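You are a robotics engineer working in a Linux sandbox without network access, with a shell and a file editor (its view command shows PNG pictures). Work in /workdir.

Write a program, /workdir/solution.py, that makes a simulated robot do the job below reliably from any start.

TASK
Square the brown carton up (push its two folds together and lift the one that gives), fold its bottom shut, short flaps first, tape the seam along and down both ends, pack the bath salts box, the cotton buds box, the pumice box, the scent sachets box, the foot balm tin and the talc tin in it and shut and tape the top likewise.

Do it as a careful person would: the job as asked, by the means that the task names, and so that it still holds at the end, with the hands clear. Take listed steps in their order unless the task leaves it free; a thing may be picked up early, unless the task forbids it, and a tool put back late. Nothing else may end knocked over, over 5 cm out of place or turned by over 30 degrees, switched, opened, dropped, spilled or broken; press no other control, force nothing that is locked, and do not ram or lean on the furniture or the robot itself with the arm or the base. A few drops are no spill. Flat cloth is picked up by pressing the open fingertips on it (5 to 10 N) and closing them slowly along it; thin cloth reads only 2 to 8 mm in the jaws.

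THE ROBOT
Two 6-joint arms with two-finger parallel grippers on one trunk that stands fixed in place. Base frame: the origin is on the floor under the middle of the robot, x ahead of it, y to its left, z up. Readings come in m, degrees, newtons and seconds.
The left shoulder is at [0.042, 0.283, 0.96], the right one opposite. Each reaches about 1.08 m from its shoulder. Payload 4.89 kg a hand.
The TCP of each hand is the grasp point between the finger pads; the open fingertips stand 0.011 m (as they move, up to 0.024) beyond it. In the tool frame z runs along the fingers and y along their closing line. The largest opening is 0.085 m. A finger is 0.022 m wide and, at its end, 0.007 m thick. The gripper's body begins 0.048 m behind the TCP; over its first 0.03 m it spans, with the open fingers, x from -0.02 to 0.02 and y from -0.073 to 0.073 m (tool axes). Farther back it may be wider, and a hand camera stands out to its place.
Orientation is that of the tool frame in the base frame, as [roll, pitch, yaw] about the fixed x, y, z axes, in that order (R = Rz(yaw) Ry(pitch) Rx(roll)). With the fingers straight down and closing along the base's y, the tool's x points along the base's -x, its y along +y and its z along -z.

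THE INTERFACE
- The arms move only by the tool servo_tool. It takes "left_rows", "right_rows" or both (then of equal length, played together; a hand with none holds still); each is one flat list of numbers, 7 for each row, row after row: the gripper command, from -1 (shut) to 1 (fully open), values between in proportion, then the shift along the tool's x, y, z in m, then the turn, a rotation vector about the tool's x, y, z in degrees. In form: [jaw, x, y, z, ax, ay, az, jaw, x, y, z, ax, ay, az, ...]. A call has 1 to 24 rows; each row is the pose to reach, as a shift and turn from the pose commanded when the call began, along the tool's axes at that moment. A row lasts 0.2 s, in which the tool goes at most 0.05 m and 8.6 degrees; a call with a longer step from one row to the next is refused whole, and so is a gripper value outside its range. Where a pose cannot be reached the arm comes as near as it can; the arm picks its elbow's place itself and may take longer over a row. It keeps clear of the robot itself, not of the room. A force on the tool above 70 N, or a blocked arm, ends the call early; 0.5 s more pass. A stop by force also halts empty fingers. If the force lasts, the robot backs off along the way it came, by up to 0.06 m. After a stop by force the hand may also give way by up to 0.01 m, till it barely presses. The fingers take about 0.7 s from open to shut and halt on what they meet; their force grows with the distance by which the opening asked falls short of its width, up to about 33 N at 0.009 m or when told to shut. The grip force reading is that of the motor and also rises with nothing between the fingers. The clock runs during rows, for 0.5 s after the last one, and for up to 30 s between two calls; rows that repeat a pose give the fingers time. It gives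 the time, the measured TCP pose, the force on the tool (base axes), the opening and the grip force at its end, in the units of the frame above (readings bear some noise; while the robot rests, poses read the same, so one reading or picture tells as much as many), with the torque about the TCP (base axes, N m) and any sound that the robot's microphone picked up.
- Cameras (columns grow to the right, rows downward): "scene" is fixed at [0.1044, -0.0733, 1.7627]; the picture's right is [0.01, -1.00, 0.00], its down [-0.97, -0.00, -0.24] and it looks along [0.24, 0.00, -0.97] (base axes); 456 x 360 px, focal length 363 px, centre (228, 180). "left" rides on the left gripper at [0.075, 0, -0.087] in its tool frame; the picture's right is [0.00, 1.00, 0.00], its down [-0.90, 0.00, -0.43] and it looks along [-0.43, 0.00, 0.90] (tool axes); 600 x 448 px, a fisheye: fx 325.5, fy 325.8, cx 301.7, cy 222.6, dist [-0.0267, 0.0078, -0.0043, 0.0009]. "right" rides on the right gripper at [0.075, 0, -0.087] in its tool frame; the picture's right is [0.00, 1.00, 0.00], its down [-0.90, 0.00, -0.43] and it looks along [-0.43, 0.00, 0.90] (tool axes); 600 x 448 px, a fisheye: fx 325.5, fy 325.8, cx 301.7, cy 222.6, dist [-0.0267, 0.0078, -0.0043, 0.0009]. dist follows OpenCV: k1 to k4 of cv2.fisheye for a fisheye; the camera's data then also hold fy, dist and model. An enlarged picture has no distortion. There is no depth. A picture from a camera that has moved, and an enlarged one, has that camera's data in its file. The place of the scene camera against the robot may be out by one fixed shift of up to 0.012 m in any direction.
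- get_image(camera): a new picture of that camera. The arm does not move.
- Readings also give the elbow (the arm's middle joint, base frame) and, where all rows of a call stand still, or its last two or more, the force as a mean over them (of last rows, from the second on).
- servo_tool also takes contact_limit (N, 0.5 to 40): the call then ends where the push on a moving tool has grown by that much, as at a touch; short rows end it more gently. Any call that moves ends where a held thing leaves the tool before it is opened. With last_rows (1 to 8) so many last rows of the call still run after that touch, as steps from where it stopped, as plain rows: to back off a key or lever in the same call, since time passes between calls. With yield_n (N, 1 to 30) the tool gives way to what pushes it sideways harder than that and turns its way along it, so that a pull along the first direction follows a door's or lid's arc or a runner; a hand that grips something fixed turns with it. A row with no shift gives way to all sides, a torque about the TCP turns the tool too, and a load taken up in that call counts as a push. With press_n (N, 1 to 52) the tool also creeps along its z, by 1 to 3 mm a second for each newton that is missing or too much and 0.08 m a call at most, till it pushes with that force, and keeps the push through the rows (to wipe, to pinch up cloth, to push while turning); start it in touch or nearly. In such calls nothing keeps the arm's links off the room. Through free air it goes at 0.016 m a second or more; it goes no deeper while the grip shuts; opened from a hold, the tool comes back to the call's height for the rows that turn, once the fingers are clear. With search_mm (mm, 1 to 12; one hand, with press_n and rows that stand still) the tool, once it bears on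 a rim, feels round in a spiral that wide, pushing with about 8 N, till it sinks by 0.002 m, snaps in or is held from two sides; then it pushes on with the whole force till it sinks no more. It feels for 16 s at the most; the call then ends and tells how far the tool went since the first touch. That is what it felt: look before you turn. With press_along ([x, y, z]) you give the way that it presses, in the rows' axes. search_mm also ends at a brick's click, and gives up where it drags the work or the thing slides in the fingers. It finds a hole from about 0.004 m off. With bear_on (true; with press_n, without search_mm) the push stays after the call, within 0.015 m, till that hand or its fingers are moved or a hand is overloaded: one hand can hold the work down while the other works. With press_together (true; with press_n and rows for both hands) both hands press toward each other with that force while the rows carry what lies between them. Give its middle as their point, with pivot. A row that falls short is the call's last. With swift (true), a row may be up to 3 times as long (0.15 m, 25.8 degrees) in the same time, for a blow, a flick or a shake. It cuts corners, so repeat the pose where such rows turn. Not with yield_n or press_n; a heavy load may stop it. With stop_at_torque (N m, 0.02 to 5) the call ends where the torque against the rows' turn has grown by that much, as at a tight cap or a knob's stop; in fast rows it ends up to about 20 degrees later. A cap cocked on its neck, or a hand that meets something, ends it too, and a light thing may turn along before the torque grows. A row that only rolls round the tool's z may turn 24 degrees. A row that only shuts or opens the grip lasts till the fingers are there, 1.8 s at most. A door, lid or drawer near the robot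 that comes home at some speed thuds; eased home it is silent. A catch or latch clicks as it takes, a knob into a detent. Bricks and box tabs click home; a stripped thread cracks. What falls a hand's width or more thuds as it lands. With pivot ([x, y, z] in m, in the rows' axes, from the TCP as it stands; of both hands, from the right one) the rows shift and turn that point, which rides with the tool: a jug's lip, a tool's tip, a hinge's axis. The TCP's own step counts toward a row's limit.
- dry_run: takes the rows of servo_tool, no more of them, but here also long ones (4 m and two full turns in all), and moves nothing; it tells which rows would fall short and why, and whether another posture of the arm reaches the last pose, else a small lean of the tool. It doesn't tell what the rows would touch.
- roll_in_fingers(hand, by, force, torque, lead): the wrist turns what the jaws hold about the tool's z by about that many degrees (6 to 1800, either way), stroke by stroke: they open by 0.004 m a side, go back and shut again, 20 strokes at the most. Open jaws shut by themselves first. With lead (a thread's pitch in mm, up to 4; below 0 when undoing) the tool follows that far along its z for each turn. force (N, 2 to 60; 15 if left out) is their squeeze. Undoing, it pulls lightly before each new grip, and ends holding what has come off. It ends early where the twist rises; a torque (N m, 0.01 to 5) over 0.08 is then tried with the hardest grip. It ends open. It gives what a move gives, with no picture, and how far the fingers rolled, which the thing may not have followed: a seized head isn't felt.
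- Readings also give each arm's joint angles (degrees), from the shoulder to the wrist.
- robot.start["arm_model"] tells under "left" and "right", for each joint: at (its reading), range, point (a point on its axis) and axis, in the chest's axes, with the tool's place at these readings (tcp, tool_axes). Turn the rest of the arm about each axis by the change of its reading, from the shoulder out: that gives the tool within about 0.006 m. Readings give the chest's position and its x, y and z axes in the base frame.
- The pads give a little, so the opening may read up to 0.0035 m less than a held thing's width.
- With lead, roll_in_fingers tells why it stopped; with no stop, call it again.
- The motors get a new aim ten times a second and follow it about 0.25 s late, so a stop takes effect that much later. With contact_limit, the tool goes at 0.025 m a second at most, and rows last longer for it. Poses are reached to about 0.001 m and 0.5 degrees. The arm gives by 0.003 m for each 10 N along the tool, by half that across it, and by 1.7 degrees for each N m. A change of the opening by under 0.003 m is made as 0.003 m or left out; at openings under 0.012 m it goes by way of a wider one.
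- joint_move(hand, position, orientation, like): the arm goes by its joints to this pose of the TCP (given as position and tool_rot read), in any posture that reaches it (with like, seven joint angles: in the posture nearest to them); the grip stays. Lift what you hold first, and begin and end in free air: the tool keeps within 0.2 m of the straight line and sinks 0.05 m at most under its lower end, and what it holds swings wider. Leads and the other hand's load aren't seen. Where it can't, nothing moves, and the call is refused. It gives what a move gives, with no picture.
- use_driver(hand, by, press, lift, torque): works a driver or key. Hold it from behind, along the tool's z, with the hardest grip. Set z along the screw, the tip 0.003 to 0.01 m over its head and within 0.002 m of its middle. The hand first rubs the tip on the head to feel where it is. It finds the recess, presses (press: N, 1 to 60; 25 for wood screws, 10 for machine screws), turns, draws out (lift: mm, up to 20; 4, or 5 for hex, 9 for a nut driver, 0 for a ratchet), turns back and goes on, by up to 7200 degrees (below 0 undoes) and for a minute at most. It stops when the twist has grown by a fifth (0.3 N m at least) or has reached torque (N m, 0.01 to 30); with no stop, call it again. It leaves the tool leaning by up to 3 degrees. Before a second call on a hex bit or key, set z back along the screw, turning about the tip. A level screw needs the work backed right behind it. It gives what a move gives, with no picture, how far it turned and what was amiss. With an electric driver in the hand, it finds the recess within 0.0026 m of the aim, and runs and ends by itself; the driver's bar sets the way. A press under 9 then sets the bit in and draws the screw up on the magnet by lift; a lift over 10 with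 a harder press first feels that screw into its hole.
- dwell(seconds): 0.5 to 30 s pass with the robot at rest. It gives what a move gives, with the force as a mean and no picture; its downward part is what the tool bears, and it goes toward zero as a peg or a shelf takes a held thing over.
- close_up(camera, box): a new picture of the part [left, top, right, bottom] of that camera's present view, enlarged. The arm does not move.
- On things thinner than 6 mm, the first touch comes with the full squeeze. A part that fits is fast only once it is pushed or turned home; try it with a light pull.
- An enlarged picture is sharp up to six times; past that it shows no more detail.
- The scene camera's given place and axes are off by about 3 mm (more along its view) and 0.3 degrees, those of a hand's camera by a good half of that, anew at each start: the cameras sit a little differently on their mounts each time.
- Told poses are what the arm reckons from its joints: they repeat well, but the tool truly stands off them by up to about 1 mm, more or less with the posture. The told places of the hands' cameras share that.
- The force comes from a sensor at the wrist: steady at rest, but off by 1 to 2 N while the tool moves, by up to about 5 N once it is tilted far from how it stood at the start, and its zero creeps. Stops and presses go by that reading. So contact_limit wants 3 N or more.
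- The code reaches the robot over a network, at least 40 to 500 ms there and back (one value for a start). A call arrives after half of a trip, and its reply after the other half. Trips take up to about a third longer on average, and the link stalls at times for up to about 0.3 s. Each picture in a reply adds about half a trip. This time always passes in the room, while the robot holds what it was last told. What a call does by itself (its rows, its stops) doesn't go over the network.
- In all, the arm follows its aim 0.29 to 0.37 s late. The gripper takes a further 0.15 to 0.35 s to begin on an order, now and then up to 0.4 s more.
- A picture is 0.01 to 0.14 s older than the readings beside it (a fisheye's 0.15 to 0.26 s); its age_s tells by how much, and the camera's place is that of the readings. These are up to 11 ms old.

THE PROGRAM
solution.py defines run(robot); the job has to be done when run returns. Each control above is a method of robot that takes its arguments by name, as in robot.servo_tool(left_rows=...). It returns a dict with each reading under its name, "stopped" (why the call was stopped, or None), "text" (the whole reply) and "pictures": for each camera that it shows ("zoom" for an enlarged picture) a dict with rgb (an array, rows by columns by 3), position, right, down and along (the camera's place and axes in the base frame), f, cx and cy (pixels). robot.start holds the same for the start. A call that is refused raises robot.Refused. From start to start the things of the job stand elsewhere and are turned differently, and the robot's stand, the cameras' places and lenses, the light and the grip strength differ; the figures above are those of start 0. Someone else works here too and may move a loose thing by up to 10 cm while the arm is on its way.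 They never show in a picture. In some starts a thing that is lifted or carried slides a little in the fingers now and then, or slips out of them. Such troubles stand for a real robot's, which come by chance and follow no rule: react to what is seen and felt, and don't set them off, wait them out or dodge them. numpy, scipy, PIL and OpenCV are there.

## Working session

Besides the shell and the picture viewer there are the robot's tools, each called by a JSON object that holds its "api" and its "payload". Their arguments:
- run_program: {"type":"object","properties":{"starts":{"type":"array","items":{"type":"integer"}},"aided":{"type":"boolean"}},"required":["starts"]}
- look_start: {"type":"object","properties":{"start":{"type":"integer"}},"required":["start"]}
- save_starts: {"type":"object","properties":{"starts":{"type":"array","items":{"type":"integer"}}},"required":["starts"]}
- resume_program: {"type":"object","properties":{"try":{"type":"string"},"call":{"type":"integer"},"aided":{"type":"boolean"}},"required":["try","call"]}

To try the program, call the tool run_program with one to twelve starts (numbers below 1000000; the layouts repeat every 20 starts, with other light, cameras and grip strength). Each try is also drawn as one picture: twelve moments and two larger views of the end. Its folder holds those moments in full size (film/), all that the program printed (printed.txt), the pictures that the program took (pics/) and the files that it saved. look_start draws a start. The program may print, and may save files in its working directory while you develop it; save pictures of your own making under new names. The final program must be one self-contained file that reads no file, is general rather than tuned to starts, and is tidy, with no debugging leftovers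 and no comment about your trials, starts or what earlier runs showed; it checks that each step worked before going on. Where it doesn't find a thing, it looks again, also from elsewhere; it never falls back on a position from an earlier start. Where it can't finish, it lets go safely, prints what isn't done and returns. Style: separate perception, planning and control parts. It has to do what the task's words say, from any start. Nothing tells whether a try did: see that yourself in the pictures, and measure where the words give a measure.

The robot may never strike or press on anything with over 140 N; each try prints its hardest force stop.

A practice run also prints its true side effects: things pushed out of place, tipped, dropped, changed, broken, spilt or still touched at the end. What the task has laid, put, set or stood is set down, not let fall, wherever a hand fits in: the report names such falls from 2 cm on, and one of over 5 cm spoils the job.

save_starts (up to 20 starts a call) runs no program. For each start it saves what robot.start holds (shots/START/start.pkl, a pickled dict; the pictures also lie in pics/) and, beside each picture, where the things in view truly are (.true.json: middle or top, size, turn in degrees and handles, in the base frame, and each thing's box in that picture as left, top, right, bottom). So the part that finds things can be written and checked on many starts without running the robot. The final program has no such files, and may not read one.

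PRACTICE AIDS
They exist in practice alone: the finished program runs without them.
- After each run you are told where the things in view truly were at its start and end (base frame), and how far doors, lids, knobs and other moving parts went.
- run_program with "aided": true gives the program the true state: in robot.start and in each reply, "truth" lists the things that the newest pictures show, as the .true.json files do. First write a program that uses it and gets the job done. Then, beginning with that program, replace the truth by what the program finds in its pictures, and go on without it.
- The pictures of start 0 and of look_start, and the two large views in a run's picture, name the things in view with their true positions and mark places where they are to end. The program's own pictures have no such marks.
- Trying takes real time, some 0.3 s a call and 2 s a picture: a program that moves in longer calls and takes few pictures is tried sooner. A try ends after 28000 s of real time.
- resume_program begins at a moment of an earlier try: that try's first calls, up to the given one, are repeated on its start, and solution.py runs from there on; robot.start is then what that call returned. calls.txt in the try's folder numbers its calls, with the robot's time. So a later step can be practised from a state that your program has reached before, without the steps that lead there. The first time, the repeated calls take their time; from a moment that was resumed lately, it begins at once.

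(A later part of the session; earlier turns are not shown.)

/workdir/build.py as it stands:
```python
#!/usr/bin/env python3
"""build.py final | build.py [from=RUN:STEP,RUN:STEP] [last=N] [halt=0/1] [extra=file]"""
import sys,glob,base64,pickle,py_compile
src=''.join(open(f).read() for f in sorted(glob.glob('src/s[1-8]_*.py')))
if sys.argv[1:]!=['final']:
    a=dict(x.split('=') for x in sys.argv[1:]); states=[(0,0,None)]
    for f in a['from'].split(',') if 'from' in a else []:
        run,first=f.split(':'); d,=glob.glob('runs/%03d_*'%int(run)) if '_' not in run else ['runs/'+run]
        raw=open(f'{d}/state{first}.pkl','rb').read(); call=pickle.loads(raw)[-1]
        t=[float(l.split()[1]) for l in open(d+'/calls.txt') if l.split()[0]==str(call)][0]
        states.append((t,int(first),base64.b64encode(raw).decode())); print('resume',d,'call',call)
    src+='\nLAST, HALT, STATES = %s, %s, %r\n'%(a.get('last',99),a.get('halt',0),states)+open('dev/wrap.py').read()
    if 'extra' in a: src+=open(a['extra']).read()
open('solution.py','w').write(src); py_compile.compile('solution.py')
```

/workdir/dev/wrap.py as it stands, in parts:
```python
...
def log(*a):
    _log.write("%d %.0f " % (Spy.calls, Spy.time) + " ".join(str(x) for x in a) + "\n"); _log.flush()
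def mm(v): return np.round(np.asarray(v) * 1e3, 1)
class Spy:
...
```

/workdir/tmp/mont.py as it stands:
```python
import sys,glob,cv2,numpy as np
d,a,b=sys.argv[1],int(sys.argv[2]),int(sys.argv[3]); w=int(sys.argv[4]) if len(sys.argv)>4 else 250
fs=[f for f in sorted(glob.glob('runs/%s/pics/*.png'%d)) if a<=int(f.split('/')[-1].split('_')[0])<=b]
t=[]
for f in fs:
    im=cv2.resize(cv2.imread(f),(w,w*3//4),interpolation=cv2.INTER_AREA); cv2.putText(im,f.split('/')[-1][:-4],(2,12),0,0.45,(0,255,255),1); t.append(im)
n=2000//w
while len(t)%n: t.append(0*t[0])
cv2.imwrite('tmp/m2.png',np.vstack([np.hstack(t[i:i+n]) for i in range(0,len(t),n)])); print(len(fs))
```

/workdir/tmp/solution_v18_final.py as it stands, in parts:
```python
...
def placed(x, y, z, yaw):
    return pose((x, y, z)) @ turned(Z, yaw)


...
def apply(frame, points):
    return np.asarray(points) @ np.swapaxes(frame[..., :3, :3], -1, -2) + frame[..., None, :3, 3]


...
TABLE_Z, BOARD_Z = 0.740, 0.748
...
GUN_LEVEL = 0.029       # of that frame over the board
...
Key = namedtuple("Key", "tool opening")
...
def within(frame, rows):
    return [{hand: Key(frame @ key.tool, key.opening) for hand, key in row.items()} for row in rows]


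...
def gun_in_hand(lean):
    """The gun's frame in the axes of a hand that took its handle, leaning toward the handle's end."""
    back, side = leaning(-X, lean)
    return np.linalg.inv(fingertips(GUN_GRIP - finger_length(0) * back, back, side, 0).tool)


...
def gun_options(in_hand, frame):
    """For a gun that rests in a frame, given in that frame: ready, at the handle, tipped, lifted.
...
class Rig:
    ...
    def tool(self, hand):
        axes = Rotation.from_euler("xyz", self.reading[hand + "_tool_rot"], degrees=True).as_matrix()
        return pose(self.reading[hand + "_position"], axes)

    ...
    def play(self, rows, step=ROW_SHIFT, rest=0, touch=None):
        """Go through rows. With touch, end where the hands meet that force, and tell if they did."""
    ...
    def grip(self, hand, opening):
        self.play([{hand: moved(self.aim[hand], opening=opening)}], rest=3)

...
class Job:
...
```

View /workdir/tmp/a132.png

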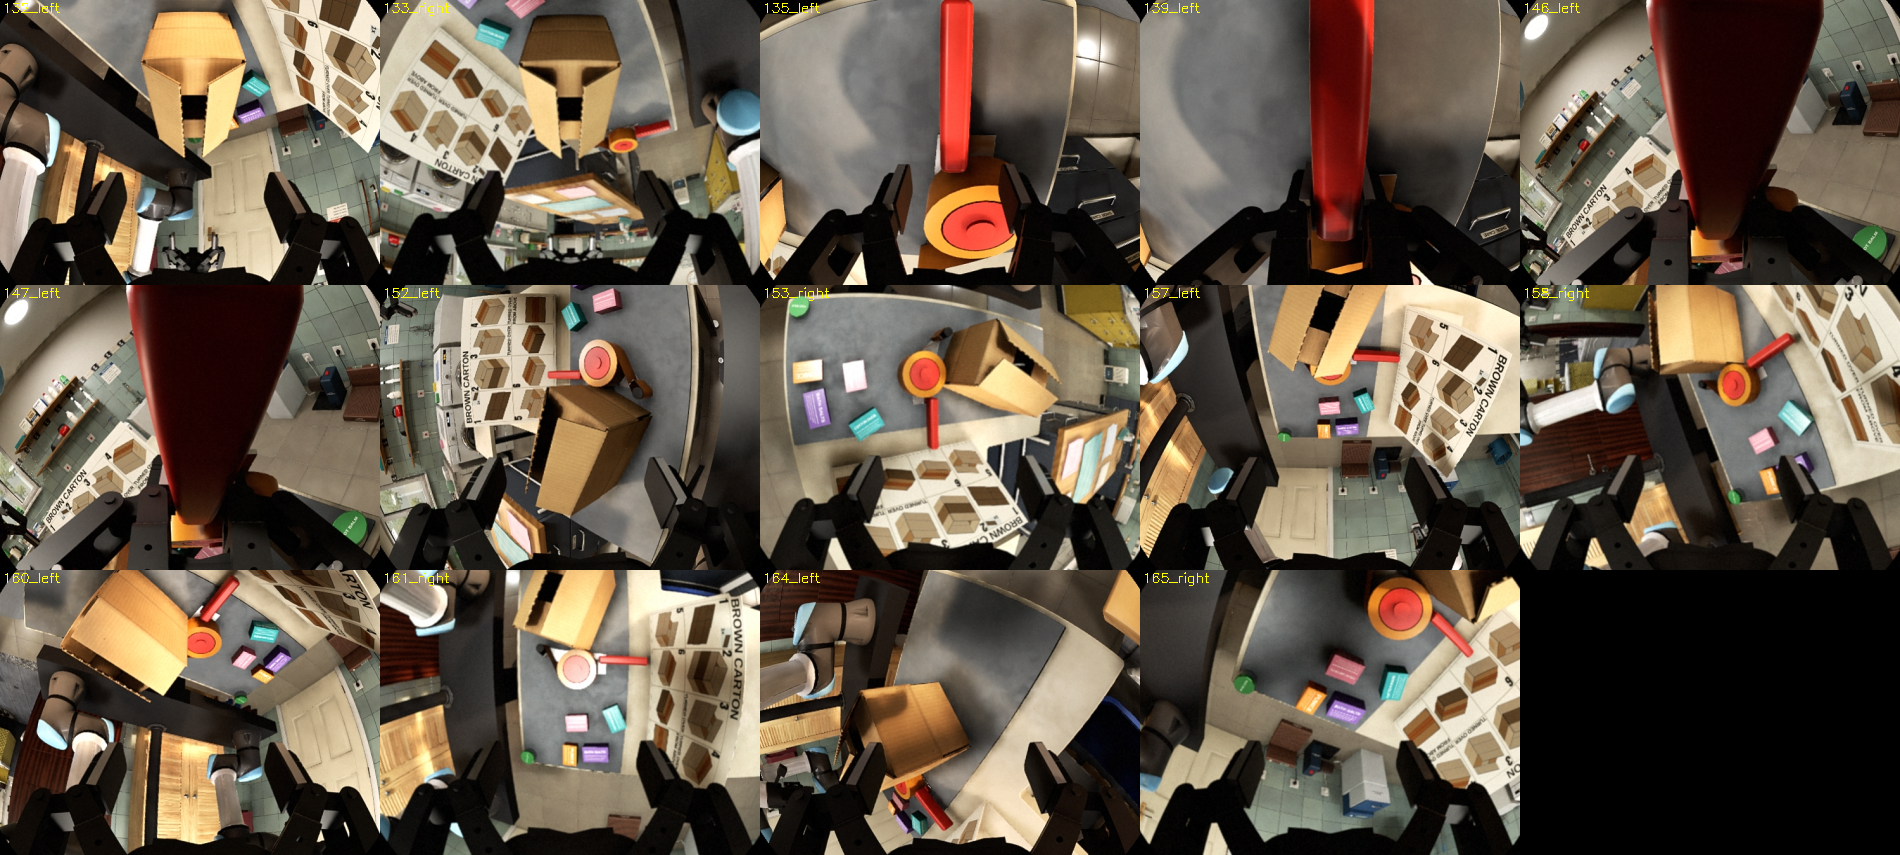

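```bash
cd /workdir && cat dev/probe3.py; ls dev
```

```text
def run(robot):
    global _job
    _job = job = Job(Spy(robot)); rig = job.rig
    log("start", robot.start["time_s"], robot.start.get("stopped"), "F", rig.force("left"), "T", robot.start["left_wrist_torque"], "o", rig.opening("left"), "right F", rig.force("right"))
    log(robot.start["text"])
    for cam in ("scene", "left", "right"): rig.robot.get_image(camera=cam)
    T = Spy.truth; W = {w: np.array(T["brown carton " + w]["centre"]) for w in ("left wall", "right wall", "back wall") if "brown carton " + w in T}
    log(W)
    a, b = W["left wall"], W["right wall"]
    if a[1] < b[1]: a, b = b, a
    fr = placed(*((a + b) / 2)[:2], 0, np.degrees(np.arctan2(*(a - b)[1::-1])))
    fr[2, 3] = 0.9195
    inv = np.linalg.inv(fr); g = T["red tape gun"]
    log("carton", mm(fr[:2, 3]), yaw_of(fr), "gun c", mm(apply(inv, [g["centre"]])[0]), "h", mm(apply(inv, [g["handles"][0]])[0]), "F", rig.force("left") @ fr[:3, :3])
    grip = pickle.load(open('/workdir/runs/072_start113/state5.pkl', 'rb'))[4][0]
    G = rig.tool("left") @ grip
    log("nominal roller", mm(apply(inv @ G, [GUN_ROLLER])[0]), "true c,h in nominal gun", mm(apply(np.linalg.inv(G), [g["centre"], g["handles"][0]])).tolist(), "right tcp", mm(apply(inv, [rig.tool("right")[:3, 3]])[0]))
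base.py
clear.py
drop.py
e1.py
e10.py
e11.py
e12.py
e13.py
e14.py
e15.py
e16.py
e17.py
e2.py
e3.py
e4.py
e5.py
e6.py
e7.py
e8.py
e9.py
fl.py
gun.py
kin.py
pm102.py
probe.py
probe2.py
probe3.py
sq.py
tp.py
vis.py
wrap.py
x_gun.py
x_home.py
x_insp.py
```

View /workdir/tmp/a149.png

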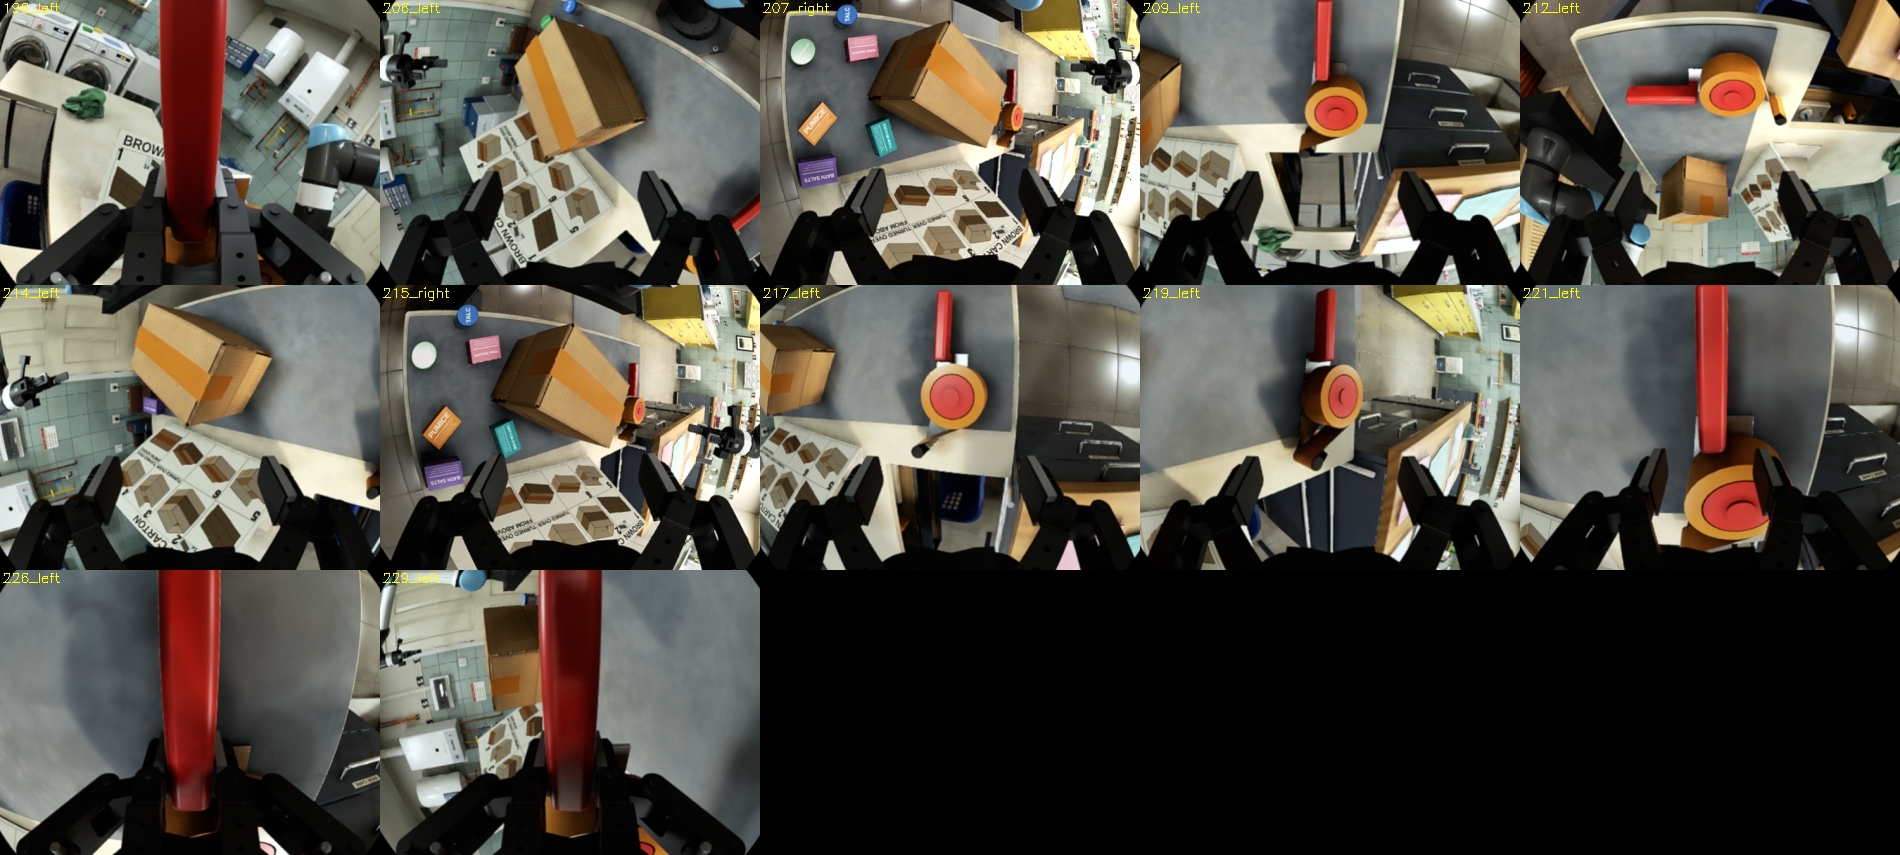

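View /workdir/tmp/a133.png

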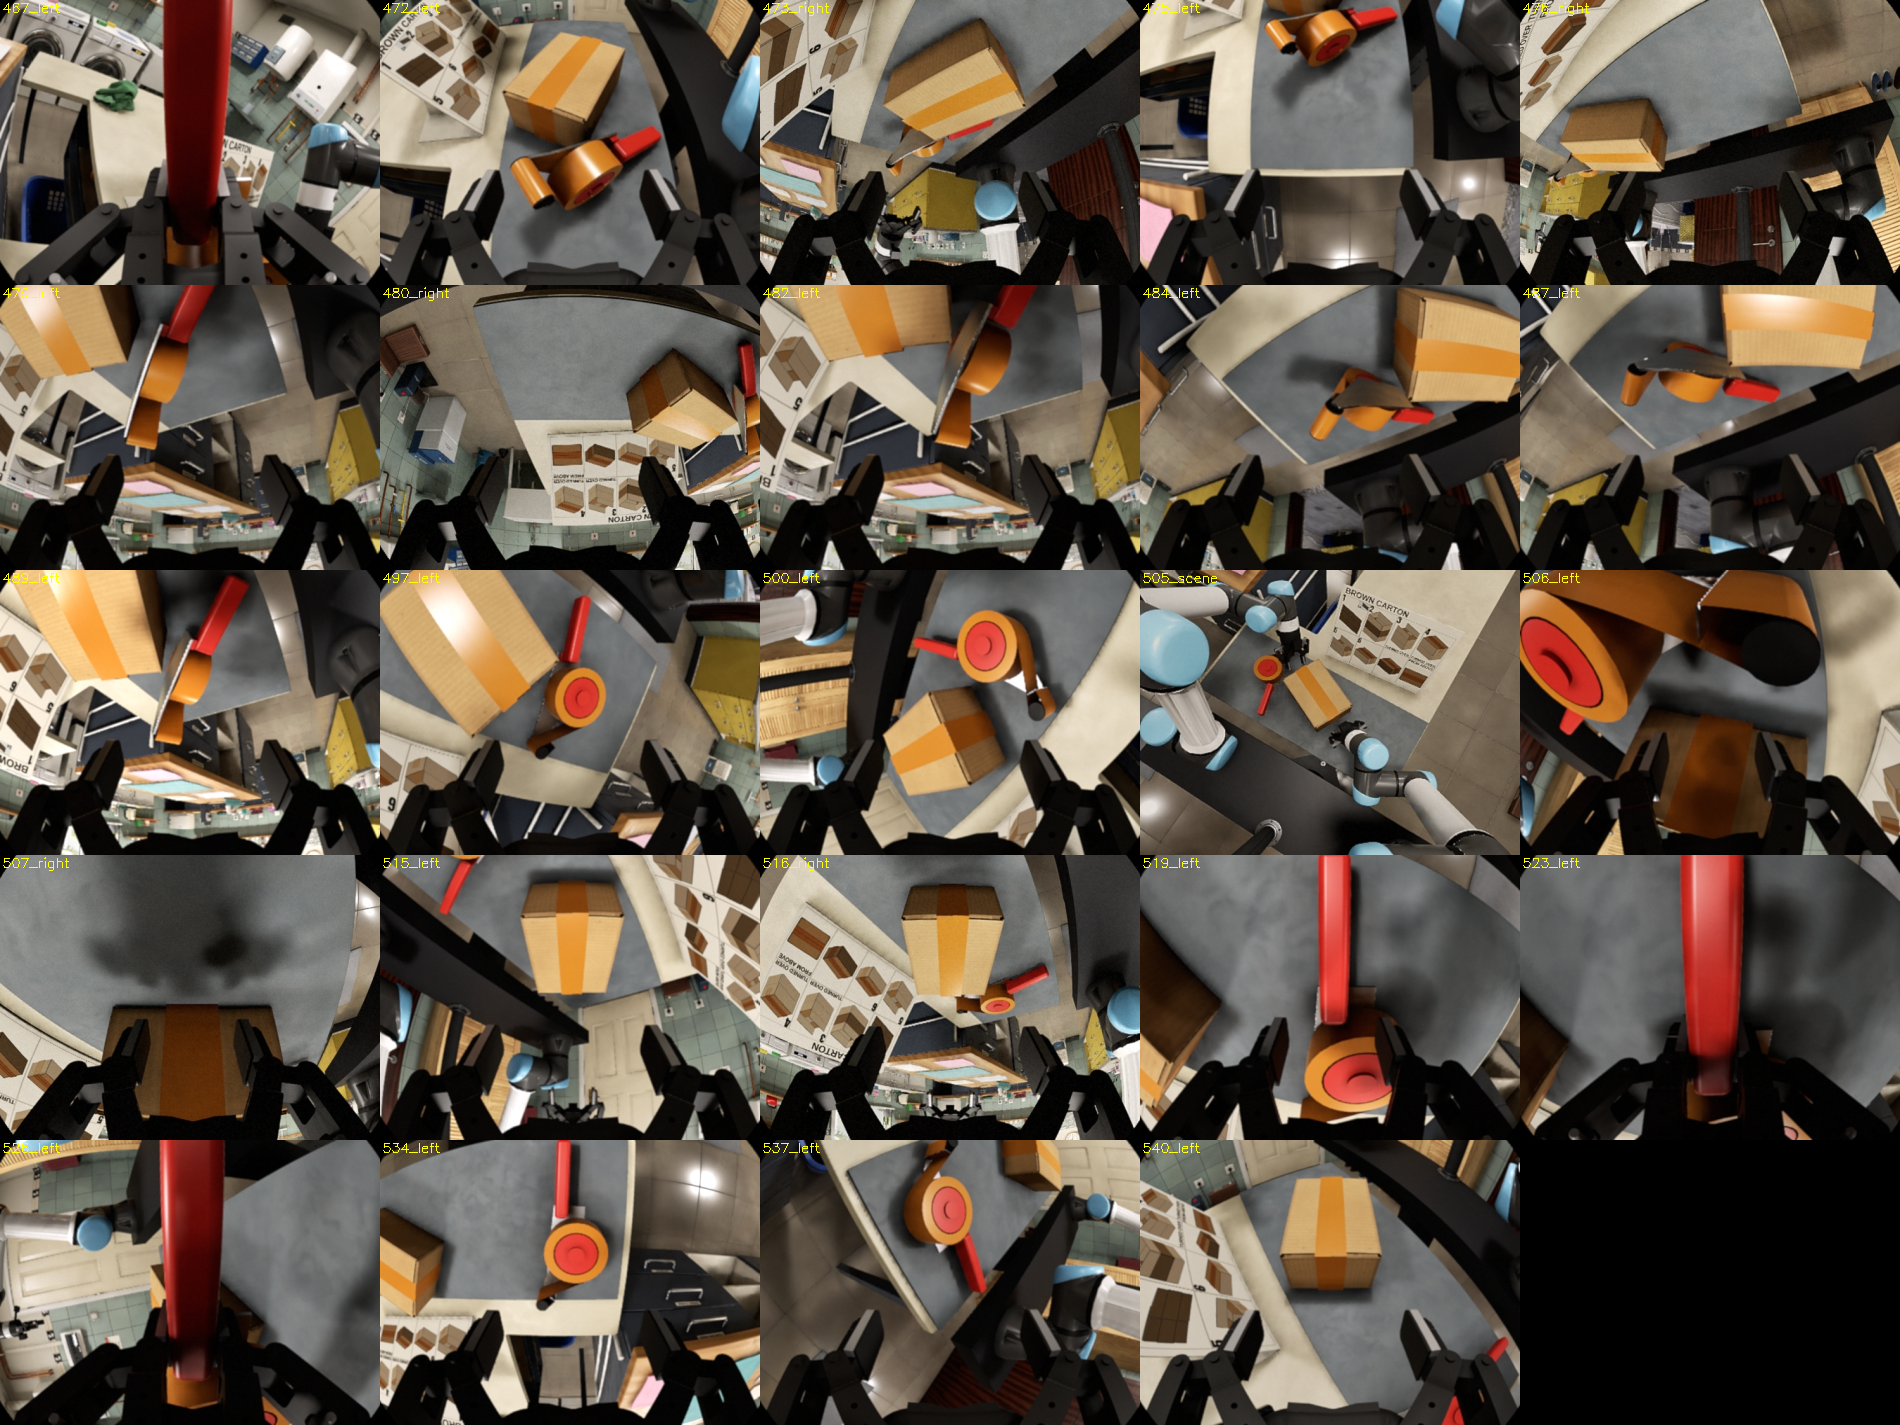

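```bash
cd /workdir; cat > dev/probe4.py <<'E'

def run(robot):
    global _job
    _job = job = Job(Spy(robot)); rig = job.rig
    log(robot.start["text"])
    for cam in ("scene", "left", "right"): rig.robot.get_image(camera=cam)
    g = Spy.truth["red tape gun"]
    G = rig.tool("left") @ gun_in_hand(0)
    log("true c,h in nominal gun", mm(apply(np.linalg.inv(G), [g["centre"], g["handles"][0]])).tolist(), "down in gun", np.round(-G[2, :3], 2).tolist())
E
./build.py extra=dev/probe4.py
```

```text
(no output)
```

{"api": "resume_program", "payload": {"try": "077_start132", "call": 116, "aided": true}}

```text
start 132: the program ran to its end; ended at 327 s after 3 calls; force stops 0; side effects: tape gun is still touched; picture: runs/078_start132/film.png
truly, at the start (base frame, m): brown carton middle [0.395, 0.26, 0.75], turned -90.0 degrees; bath salts box middle [0.492, -0.158, 0.766], turned 6.0 degrees; brown carton inside top [0.35, 0.26, 0.826], turned -90.0 degrees; cotton buds box middle [0.542, -0.045, 0.764], turned 117.0 degrees; pumice box middle [0.41, -0.175, 0.762], turned -90.0 degrees; scent sachets box middle [0.431, -0.065, 0.763], turned -176.0 degrees; foot balm tin middle [0.26, -0.204, 0.763], turned -101.0 degrees; talc tin middle [0.266, -0.063, 0.767], turned 35.0 degrees; brown carton left top flap middle [0.48, 0.295, 0.756], turned to 0.0 degrees (shut 90.0, open 0.0); carton leaflet middle [0.736, 0.058, 0.873], turned -88.0 degrees; red tape gun middle [0.407, 0.522, 0.777], turned -2.0 degrees; brown carton front top flap middle [0.484, 0.26, 0.75], turned to 0.0 degrees (shut 90.0, open 0.0); brown carton right top flap middle [0.48, 0.075, 0.752], turned to -0.0 degrees (shut 90.0, open 0.0); brown carton back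 top flap middle [0.484, 0.11, 0.759], turned to 0.0 degrees (shut 90.0, open 0.0); brown carton right wall middle [0.395, 0.075, 0.752], turned to 2.0 degrees (shut 90.0, open 0.0); brown carton left wall middle [0.395, 0.295, 0.756], turned to 2.0 degrees (shut 90.0, open 0.0)
truly, at the end (base frame, m): brown carton middle [0.368, 0.154, 0.874], turned -120.0 degrees; bath salts box middle [0.492, -0.158, 0.766], turned 6.0 degrees; brown carton inside top [0.435, 0.116, 0.919], turned -120.0 degrees; cotton buds box middle [0.542, -0.045, 0.764], turned 117.0 degrees; pumice box middle [0.41, -0.175, 0.762], turned -90.0 degrees; scent sachets box middle [0.431, -0.065, 0.763], turned -176.0 degrees; foot balm tin middle [0.26, -0.204, 0.763], turned -101.0 degrees; talc tin middle [0.266, -0.063, 0.767], turned 35.0 degrees; red tape gun middle [0.476, -0.095, 1.159], turned -23.0 degrees; brown carton back bottom flap middle [0.476, 0.092, 0.95], turned to 49.7 degrees (shut 90.0, open 0.0); brown carton right bottom flap middle [0.398, 0.052, 0.923], turned to 86.9 degrees (shut 90.0, open 0.0); brown carton front bottom flap middle [0.394, 0.139, 0.95], turned to 49.9 degrees (shut 90.0, open 0.0); brown carton right wall middle [0.379, 0.019, 0.874], turned to 89.9 degrees (shut 90.0, open 0.0); brown carton left bottom flap middle [0.472, 0.179, 0.923], turned to 86.9 degrees (shut 90.0, open 0.0); brown carton right top flap middle [0.379, 0.019, 0.79], turned to -0.0 degrees (shut 90.0, open 0.0); brown carton back top flap middle [0.502, 0.077, 0.786], turned to -0.2 degrees (shut 90.0, open 0.0)
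truly, parts that move: brown carton left top flap turns from 90 (shut) to 0 (open) degrees: 0 at the start, 0 to 0 on the way, 0 at the end; brown carton front top flap turns from 90 (shut) to 0 (open) degrees: 0 at the start, 0 to 1.2 on the way, 1.2 at the end; brown carton right top flap turns from 90 (shut) to 0 (open) degrees: -0 at the start, -0 to -0 on the way, -0 at the end; brown carton back top flap turns from 90 (shut) to 0 (open) degrees: 0 at the start, -0.6 to 0.9 on the way, -0.2 at the end; brown carton right wall turns from 90 (shut) to 0 (open) degrees: 2 at the start, 2 to 127.7 on the way, 89.9 at the end; brown carton left wall turns from 90 (shut) to 0 (open) degrees: 2 at the start, 2 to 127.7 on the way, 89.9 at the end; brown carton left bottom flap turns from 90 (shut) to 0 (open) degrees: 0 at the start, 0 to 137.2 on the way, 86.9 at the end; brown carton front bottom flap turns from 90 (shut) to 0 (open) degrees: 0 at the start, 0 to 90.3 on the way, 49.9 at the end
```

```bash
cd /workdir && grep -v -E "^(chest|right_|left_elbow)" runs/078_start132/log.txt | cut -c1-260; python3 tmp/mont.py 078_start132 117 999 500; ls runs/078_start132/pics | tail -8
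```

```text
0 0 time_s: 326.1
left_position: [0.4331, -0.0741, 1.1797]
left_tool_rot: [-83.3, -8.8, -175.1]
left_ft_force: [1.1, 0.7, -5.0]
left_wrist_torque: [-0.06, 0.34, -0.14]
left_opening: 0.0221
left_grasp_force: 32.0
left_joint angles: [18.1, 2.0, 0.0, 108.4, 36.3, -24.9, -66.6]
left joints allow a turn about the tool's z of: [110.0, -240.0]
right joints allow a turn about the tool's z of: [210.0, -130.0]
3 0 true c,h in nominal gun [[1.6, 0.5, -22.7], [-80.4, -16.5, 22.6]] down in gun [0.15, 0.98, 0.12]
3
147_scene.json
147_scene.png
148_left.json
148_left.png
149_right.json
149_right.png
```

View /workdir/tmp/m2.png

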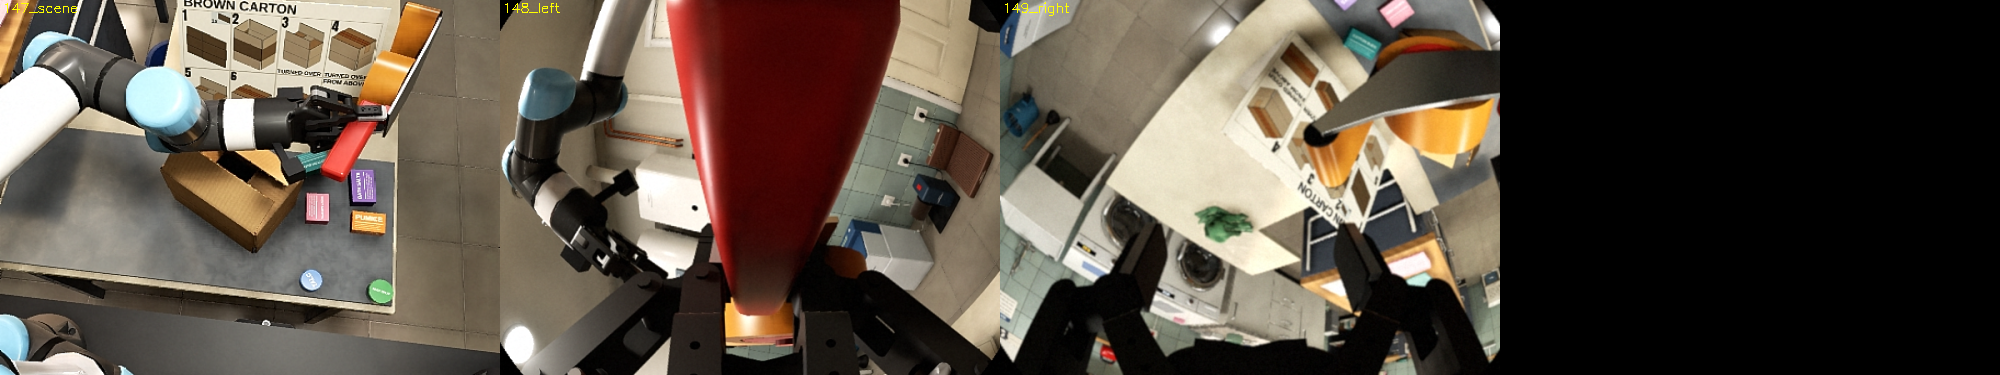

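{"api": "resume_program", "payload": {"try": "077_start132", "call": 115, "aided": true}}

```text
start 132: the program ran to its end; ended at 315 s after 3 calls; force stops 0; side effects: tape gun is still touched; picture: runs/079_start132/film.png
truly, at the start (base frame, m): brown carton middle [0.395, 0.26, 0.75], turned -90.0 degrees; bath salts box middle [0.492, -0.158, 0.766], turned 6.0 degrees; brown carton inside top [0.35, 0.26, 0.826], turned -90.0 degrees; cotton buds box middle [0.542, -0.045, 0.764], turned 117.0 degrees; pumice box middle [0.41, -0.175, 0.762], turned -90.0 degrees; scent sachets box middle [0.431, -0.065, 0.763], turned -176.0 degrees; foot balm tin middle [0.26, -0.204, 0.763], turned -101.0 degrees; talc tin middle [0.266, -0.063, 0.767], turned 35.0 degrees; brown carton left top flap middle [0.48, 0.295, 0.756], turned to 0.0 degrees (shut 90.0, open 0.0); carton leaflet middle [0.736, 0.058, 0.873], turned -88.0 degrees; red tape gun middle [0.407, 0.522, 0.777], turned -2.0 degrees; brown carton front top flap middle [0.484, 0.26, 0.75], turned to 0.0 degrees (shut 90.0, open 0.0); brown carton right top flap middle [0.48, 0.075, 0.752], turned to -0.0 degrees (shut 90.0, open 0.0); brown carton back top flap middle [0.484, 0.11, 0.759], turned to 0.0 degrees (shut 90.0, open 0.0); brown carton right wall middle [0.395, 0.075, 0.752], turned to 2.0 degrees (shut 90.0, open 0.0); brown carton left wall middle [0.395, 0.295, 0.756], turned to 2.0 degrees (shut 90.0, open 0.0)
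truly, at the end (base frame, m): brown carton middle [0.368, 0.154, 0.874], turned -120.0 degrees; bath salts box middle [0.492, -0.158, 0.766], turned 6.0 degrees; brown carton inside top [0.435, 0.116, 0.919], turned -120.0 degrees; cotton buds box middle [0.542, -0.045, 0.764], turned 117.0 degrees; pumice box middle [0.41, -0.175, 0.762], turned -90.0 degrees; scent sachets box middle [0.431, -0.065, 0.763], turned -176.0 degrees; foot balm tin middle [0.26, -0.204, 0.763], turned -101.0 degrees; talc tin middle [0.266, -0.063, 0.767], turned 35.0 degrees; red tape gun middle [0.409, 0.494, 0.877], turned -28.0 degrees; brown carton left wall middle [0.491, 0.212, 0.874], turned to 89.9 degrees (shut 90.0, open 0.0); brown carton left top flap middle [0.491, 0.212, 0.79], turned to 0.0 degrees (shut 90.0, open 0.0); brown carton left bottom flap middle [0.472, 0.179, 0.923], turned to 86.9 degrees (shut 90.0, open 0.0); packing board middle [0.405, 0.195, 0.744], turned -90.0 degrees; brown carton front top flap middle [0.369, 0.154, 0.786], turned to 1.2 degrees (shut 90.0, open 0.0); brown carton front bottom flap middle [0.394, 0.139, 0.95], turned to 49.9 degrees (shut 90.0, open 0.0); brown carton back bottom flap middle [0.476, 0.092, 0.95], turned to 49.7 degrees (shut 90.0, open 0.0)
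truly, parts that move: brown carton left top flap turns from 90 (shut) to 0 (open) degrees: 0 at the start, 0 to 0 on the way, 0 at the end; brown carton front top flap turns from 90 (shut) to 0 (open) degrees: 0 at the start, 0 to 1.2 on the way, 1.2 at the end; brown carton right top flap turns from 90 (shut) to 0 (open) degrees: -0 at the start, -0 to -0 on the way, -0 at the end; brown carton back top flap turns from 90 (shut) to 0 (open) degrees: 0 at the start, -0.6 to 0.9 on the way, -0.3 at the end; brown carton right wall turns from 90 (shut) to 0 (open) degrees: 2 at the start, 2 to 127.7 on the way, 89.9 at the end; brown carton left wall turns from 90 (shut) to 0 (open) degrees: 2 at the start, 2 to 127.7 on the way, 89.9 at the end; brown carton left bottom flap turns from 90 (shut) to 0 (open) degrees: 0 at the start, 0 to 137.2 on the way, 86.9 at the end; brown carton front bottom flap turns from 90 (shut) to 0 (open) degrees: 0 at the start, 0 to 90.3 on the way, 49.9 at the end
```

```bash
cd /workdir && grep -v -E "^(chest|right_|left_elbow)" runs/079_start132/log.txt | cut -c1-260
```

```text
0 0 time_s: 313.9
left_position: [0.3649, 0.5081, 0.9013]
left_tool_rot: [-115.0, -0.1, 178.0]
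left_ft_force: [0.9, 0.5, -5.8]
left_wrist_torque: [-0.2, 0.39, -0.1]
left_opening: 0.0221
left_grasp_force: 32.0
left_joint angles: [-62.3, 13.4, 0.0, 122.4, 73.1, 66.9, -78.4]
left joints allow a turn about the tool's z of: [90.0, -250.0]
3 0 true c,h in nominal gun [[2.6, 0.1, -21.6], [-79.7, -16.5, 22.7]] down in gun [0.0, 0.91, -0.42]
```

```bash
cd /workdir && cat > dev/probe5.py <<'E'

def run(robot):
    global _job, GUN_TIP
    _job = job = Job(Spy(robot)); rig = job.rig; grip = gun_in_hand(0)
    def turn(tag):
        rig.robot.get_image(camera="left"); g = Spy.truth["red tape gun"]
        c, h = apply(np.linalg.inv(rig.tool("left") @ grip), [g["centre"], g["handles"][0]])
        log("TURN", tag, GUN_TIP, "%.1f" % np.degrees(np.arctan2(h[2] - c[2], c[0] - h[0])), mm(c).tolist())
        return g
    for n, GUN_TIP in enumerate((65, 65, 58, 50, 42)):
        g = turn("rest"); place = placed(*g["centre"][:2], BOARD_Z + GUN_LEVEL, g["yaw"])
        if n == 0: place = rig.tool("left") @ grip; rig.aim["left"] = Key(rig.tool("left"), 0.0)
        ready, at, tip, lifted = (within(place, ph) for ph in gun_options(grip, place)[0].phases)
        if n: rig.play(ready); rig.play(at, step=0.01); rig.grip("left", 0.0)
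        rig.play(tip); turn("tipped")
        rig.play(lifted, step=0.015); turn("lifted")
        rig.play(tip[-1:], step=0.015); rig.play(tip[::-1]); rig.grip("left", 0.055); rig.play(ready)
E
./build.py extra=dev/probe5.py
```

```text
(no output)
```

{"api": "resume_program", "payload": {"try": "077_start132", "call": 113, "aided": true}}

```text
start 132: the program ran to its end; ended at 410 s after 57 calls; force stops 0; side effects: none; picture: runs/080_start132/film.png
truly, at the start (base frame, m): brown carton middle [0.395, 0.26, 0.75], turned -90.0 degrees; bath salts box middle [0.492, -0.158, 0.766], turned 6.0 degrees; brown carton inside top [0.35, 0.26, 0.826], turned -90.0 degrees; cotton buds box middle [0.542, -0.045, 0.764], turned 117.0 degrees; pumice box middle [0.41, -0.175, 0.762], turned -90.0 degrees; scent sachets box middle [0.431, -0.065, 0.763], turned -176.0 degrees; foot balm tin middle [0.26, -0.204, 0.763], turned -101.0 degrees; talc tin middle [0.266, -0.063, 0.767], turned 35.0 degrees; brown carton left top flap middle [0.48, 0.295, 0.756], turned to 0.0 degrees (shut 90.0, open 0.0); carton leaflet middle [0.736, 0.058, 0.873], turned -88.0 degrees; red tape gun middle [0.407, 0.522, 0.777], turned -2.0 degrees; brown carton front top flap middle [0.484, 0.26, 0.75], turned to 0.0 degrees (shut 90.0, open 0.0); brown carton right top flap middle [0.48, 0.075, 0.752], turned to -0.0 degrees (shut 90.0, open 0.0); brown carton back top flap middle [0.484, 0.11, 0.759], turned to 0.0 degrees (shut 90.0, open 0.0); brown carton right wall middle [0.395, 0.075, 0.752], turned to 2.0 degrees (shut 90.0, open 0.0); brown carton left wall middle [0.395, 0.295, 0.756], turned to 2.0 degrees (shut 90.0, open 0.0)
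truly, at the end (base frame, m): brown carton middle [0.368, 0.154, 0.874], turned -120.0 degrees; bath salts box middle [0.492, -0.158, 0.766], turned 6.0 degrees; brown carton inside top [0.435, 0.116, 0.919], turned -120.0 degrees; cotton buds box middle [0.542, -0.045, 0.764], turned 117.0 degrees; pumice box middle [0.41, -0.175, 0.762], turned -90.0 degrees; scent sachets box middle [0.431, -0.065, 0.763], turned -176.0 degrees; foot balm tin middle [0.26, -0.204, 0.763], turned -101.0 degrees; talc tin middle [0.266, -0.063, 0.767], turned 35.0 degrees; red tape gun middle [0.412, 0.528, 0.777], turned -2.0 degrees; brown carton left wall middle [0.491, 0.212, 0.874], turned to 89.9 degrees (shut 90.0, open 0.0); brown carton left top flap middle [0.491, 0.212, 0.79], turned to 0.0 degrees (shut 90.0, open 0.0); packing board middle [0.405, 0.195, 0.744], turned -90.0 degrees; brown carton left bottom flap middle [0.472, 0.179, 0.923], turned to 86.9 degrees (shut 90.0, open 0.0); brown carton front top flap middle [0.369, 0.154, 0.786], turned to 1.2 degrees (shut 90.0, open 0.0); brown carton front bottom flap middle [0.394, 0.139, 0.95], turned to 49.9 degrees (shut 90.0, open 0.0); brown carton back bottom flap middle [0.476, 0.092, 0.95], turned to 49.6 degrees (shut 90.0, open 0.0)
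truly, parts that move: brown carton left top flap turns from 90 (shut) to 0 (open) degrees: 0 at the start, 0 to 0 on the way, 0 at the end; brown carton front top flap turns from 90 (shut) to 0 (open) degrees: 0 at the start, 0 to 1.2 on the way, 1.2 at the end; brown carton right top flap turns from 90 (shut) to 0 (open) degrees: -0 at the start, -0 to -0 on the way, -0 at the end; brown carton back top flap turns from 90 (shut) to 0 (open) degrees: 0 at the start, -0.6 to 0.9 on the way, -0.3 at the end; brown carton right wall turns from 90 (shut) to 0 (open) degrees: 2 at the start, 2 to 127.7 on the way, 89.9 at the end; brown carton left wall turns from 90 (shut) to 0 (open) degrees: 2 at the start, 2 to 127.7 on the way, 89.9 at the end; brown carton left bottom flap turns from 90 (shut) to 0 (open) degrees: 0 at the start, 0 to 137.2 on the way, 86.9 at the end; brown carton front bottom flap turns from 90 (shut) to 0 (open) degrees: 0 at the start, 0 to 90.3 on the way, 49.9 at the end
```

```bash
cd /workdir && grep -E "TURN|MSG|Trace|Error" runs/080_start132/log.txt | cut -c1-200; cat runs/0[4-7]*/log.txt | grep "gauge du" | awk '{print $7}' | sort -n | awk '{a[NR]=$1} END{print NR; for(i=1;i<=14;i++) printf "%s ",a[i]; print ""; for(i=NR-5;i<=NR;i++) printf "%s ",a[i]}'
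```

```text
1 0 TURN rest 65 -0.0 [-0.3, 0.2, 0.2]
3 312 TURN tipped 65 1.2 [-0.4, 0.2, -2.9]
5 314 TURN lifted 65 27.9 [1.1, 1.1, -21.6]
10 324 TURN rest 65 0.2 [3.5, 1.4, -69.9]
15 334 TURN tipped 65 1.4 [0.3, 0.6, -1.2]
17 336 TURN lifted 65 1.2 [0.3, 0.7, -0.7]
22 345 TURN rest 58 0.0 [0.2, 0.9, -70.2]
27 355 TURN tipped 58 1.0 [0.4, 1.5, -0.5]
29 357 TURN lifted 58 1.0 [-0.3, 1.1, -0.6]
34 367 TURN rest 50 0.1 [0.2, 0.9, -69.9]
39 377 TURN tipped 50 1.2 [-0.4, 0.6, -1.0]
41 379 TURN lifted 50 1.2 [0.4, 1.1, -0.3]
46 388 TURN rest 42 0.2 [-0.2, 1.1, -70.1]
51 398 TURN tipped 42 1.7 [1.0, 0.9, -1.4]
53 400 TURN lifted 42 1.6 [-0.2, 0.2, -0.9]
743
-49.6 -36.9 -36.7 -34.0 -33.9 -29.2 -19.2 -19.0 -18.4 -17.9 -17.1 -16.8 -16.1 -14.0 
19.3 20.5 23.4 24.3 28.2 32.5 
```

```bash
cd /workdir && ./build.py final && cmp solution.py tmp/solution_v18_final.py && echo same && wc -l solution.py src/*.py
```

```text
same
  2453 solution.py
    96 src/s1_geom.py
   164 src/s2_things.py
   349 src/s3_see.py
   172 src/s4_arm.py
   415 src/s5_moves.py
   314 src/s6_plan.py
   203 src/s7_rig.py
   740 src/s8_job.py
  4906 total
```

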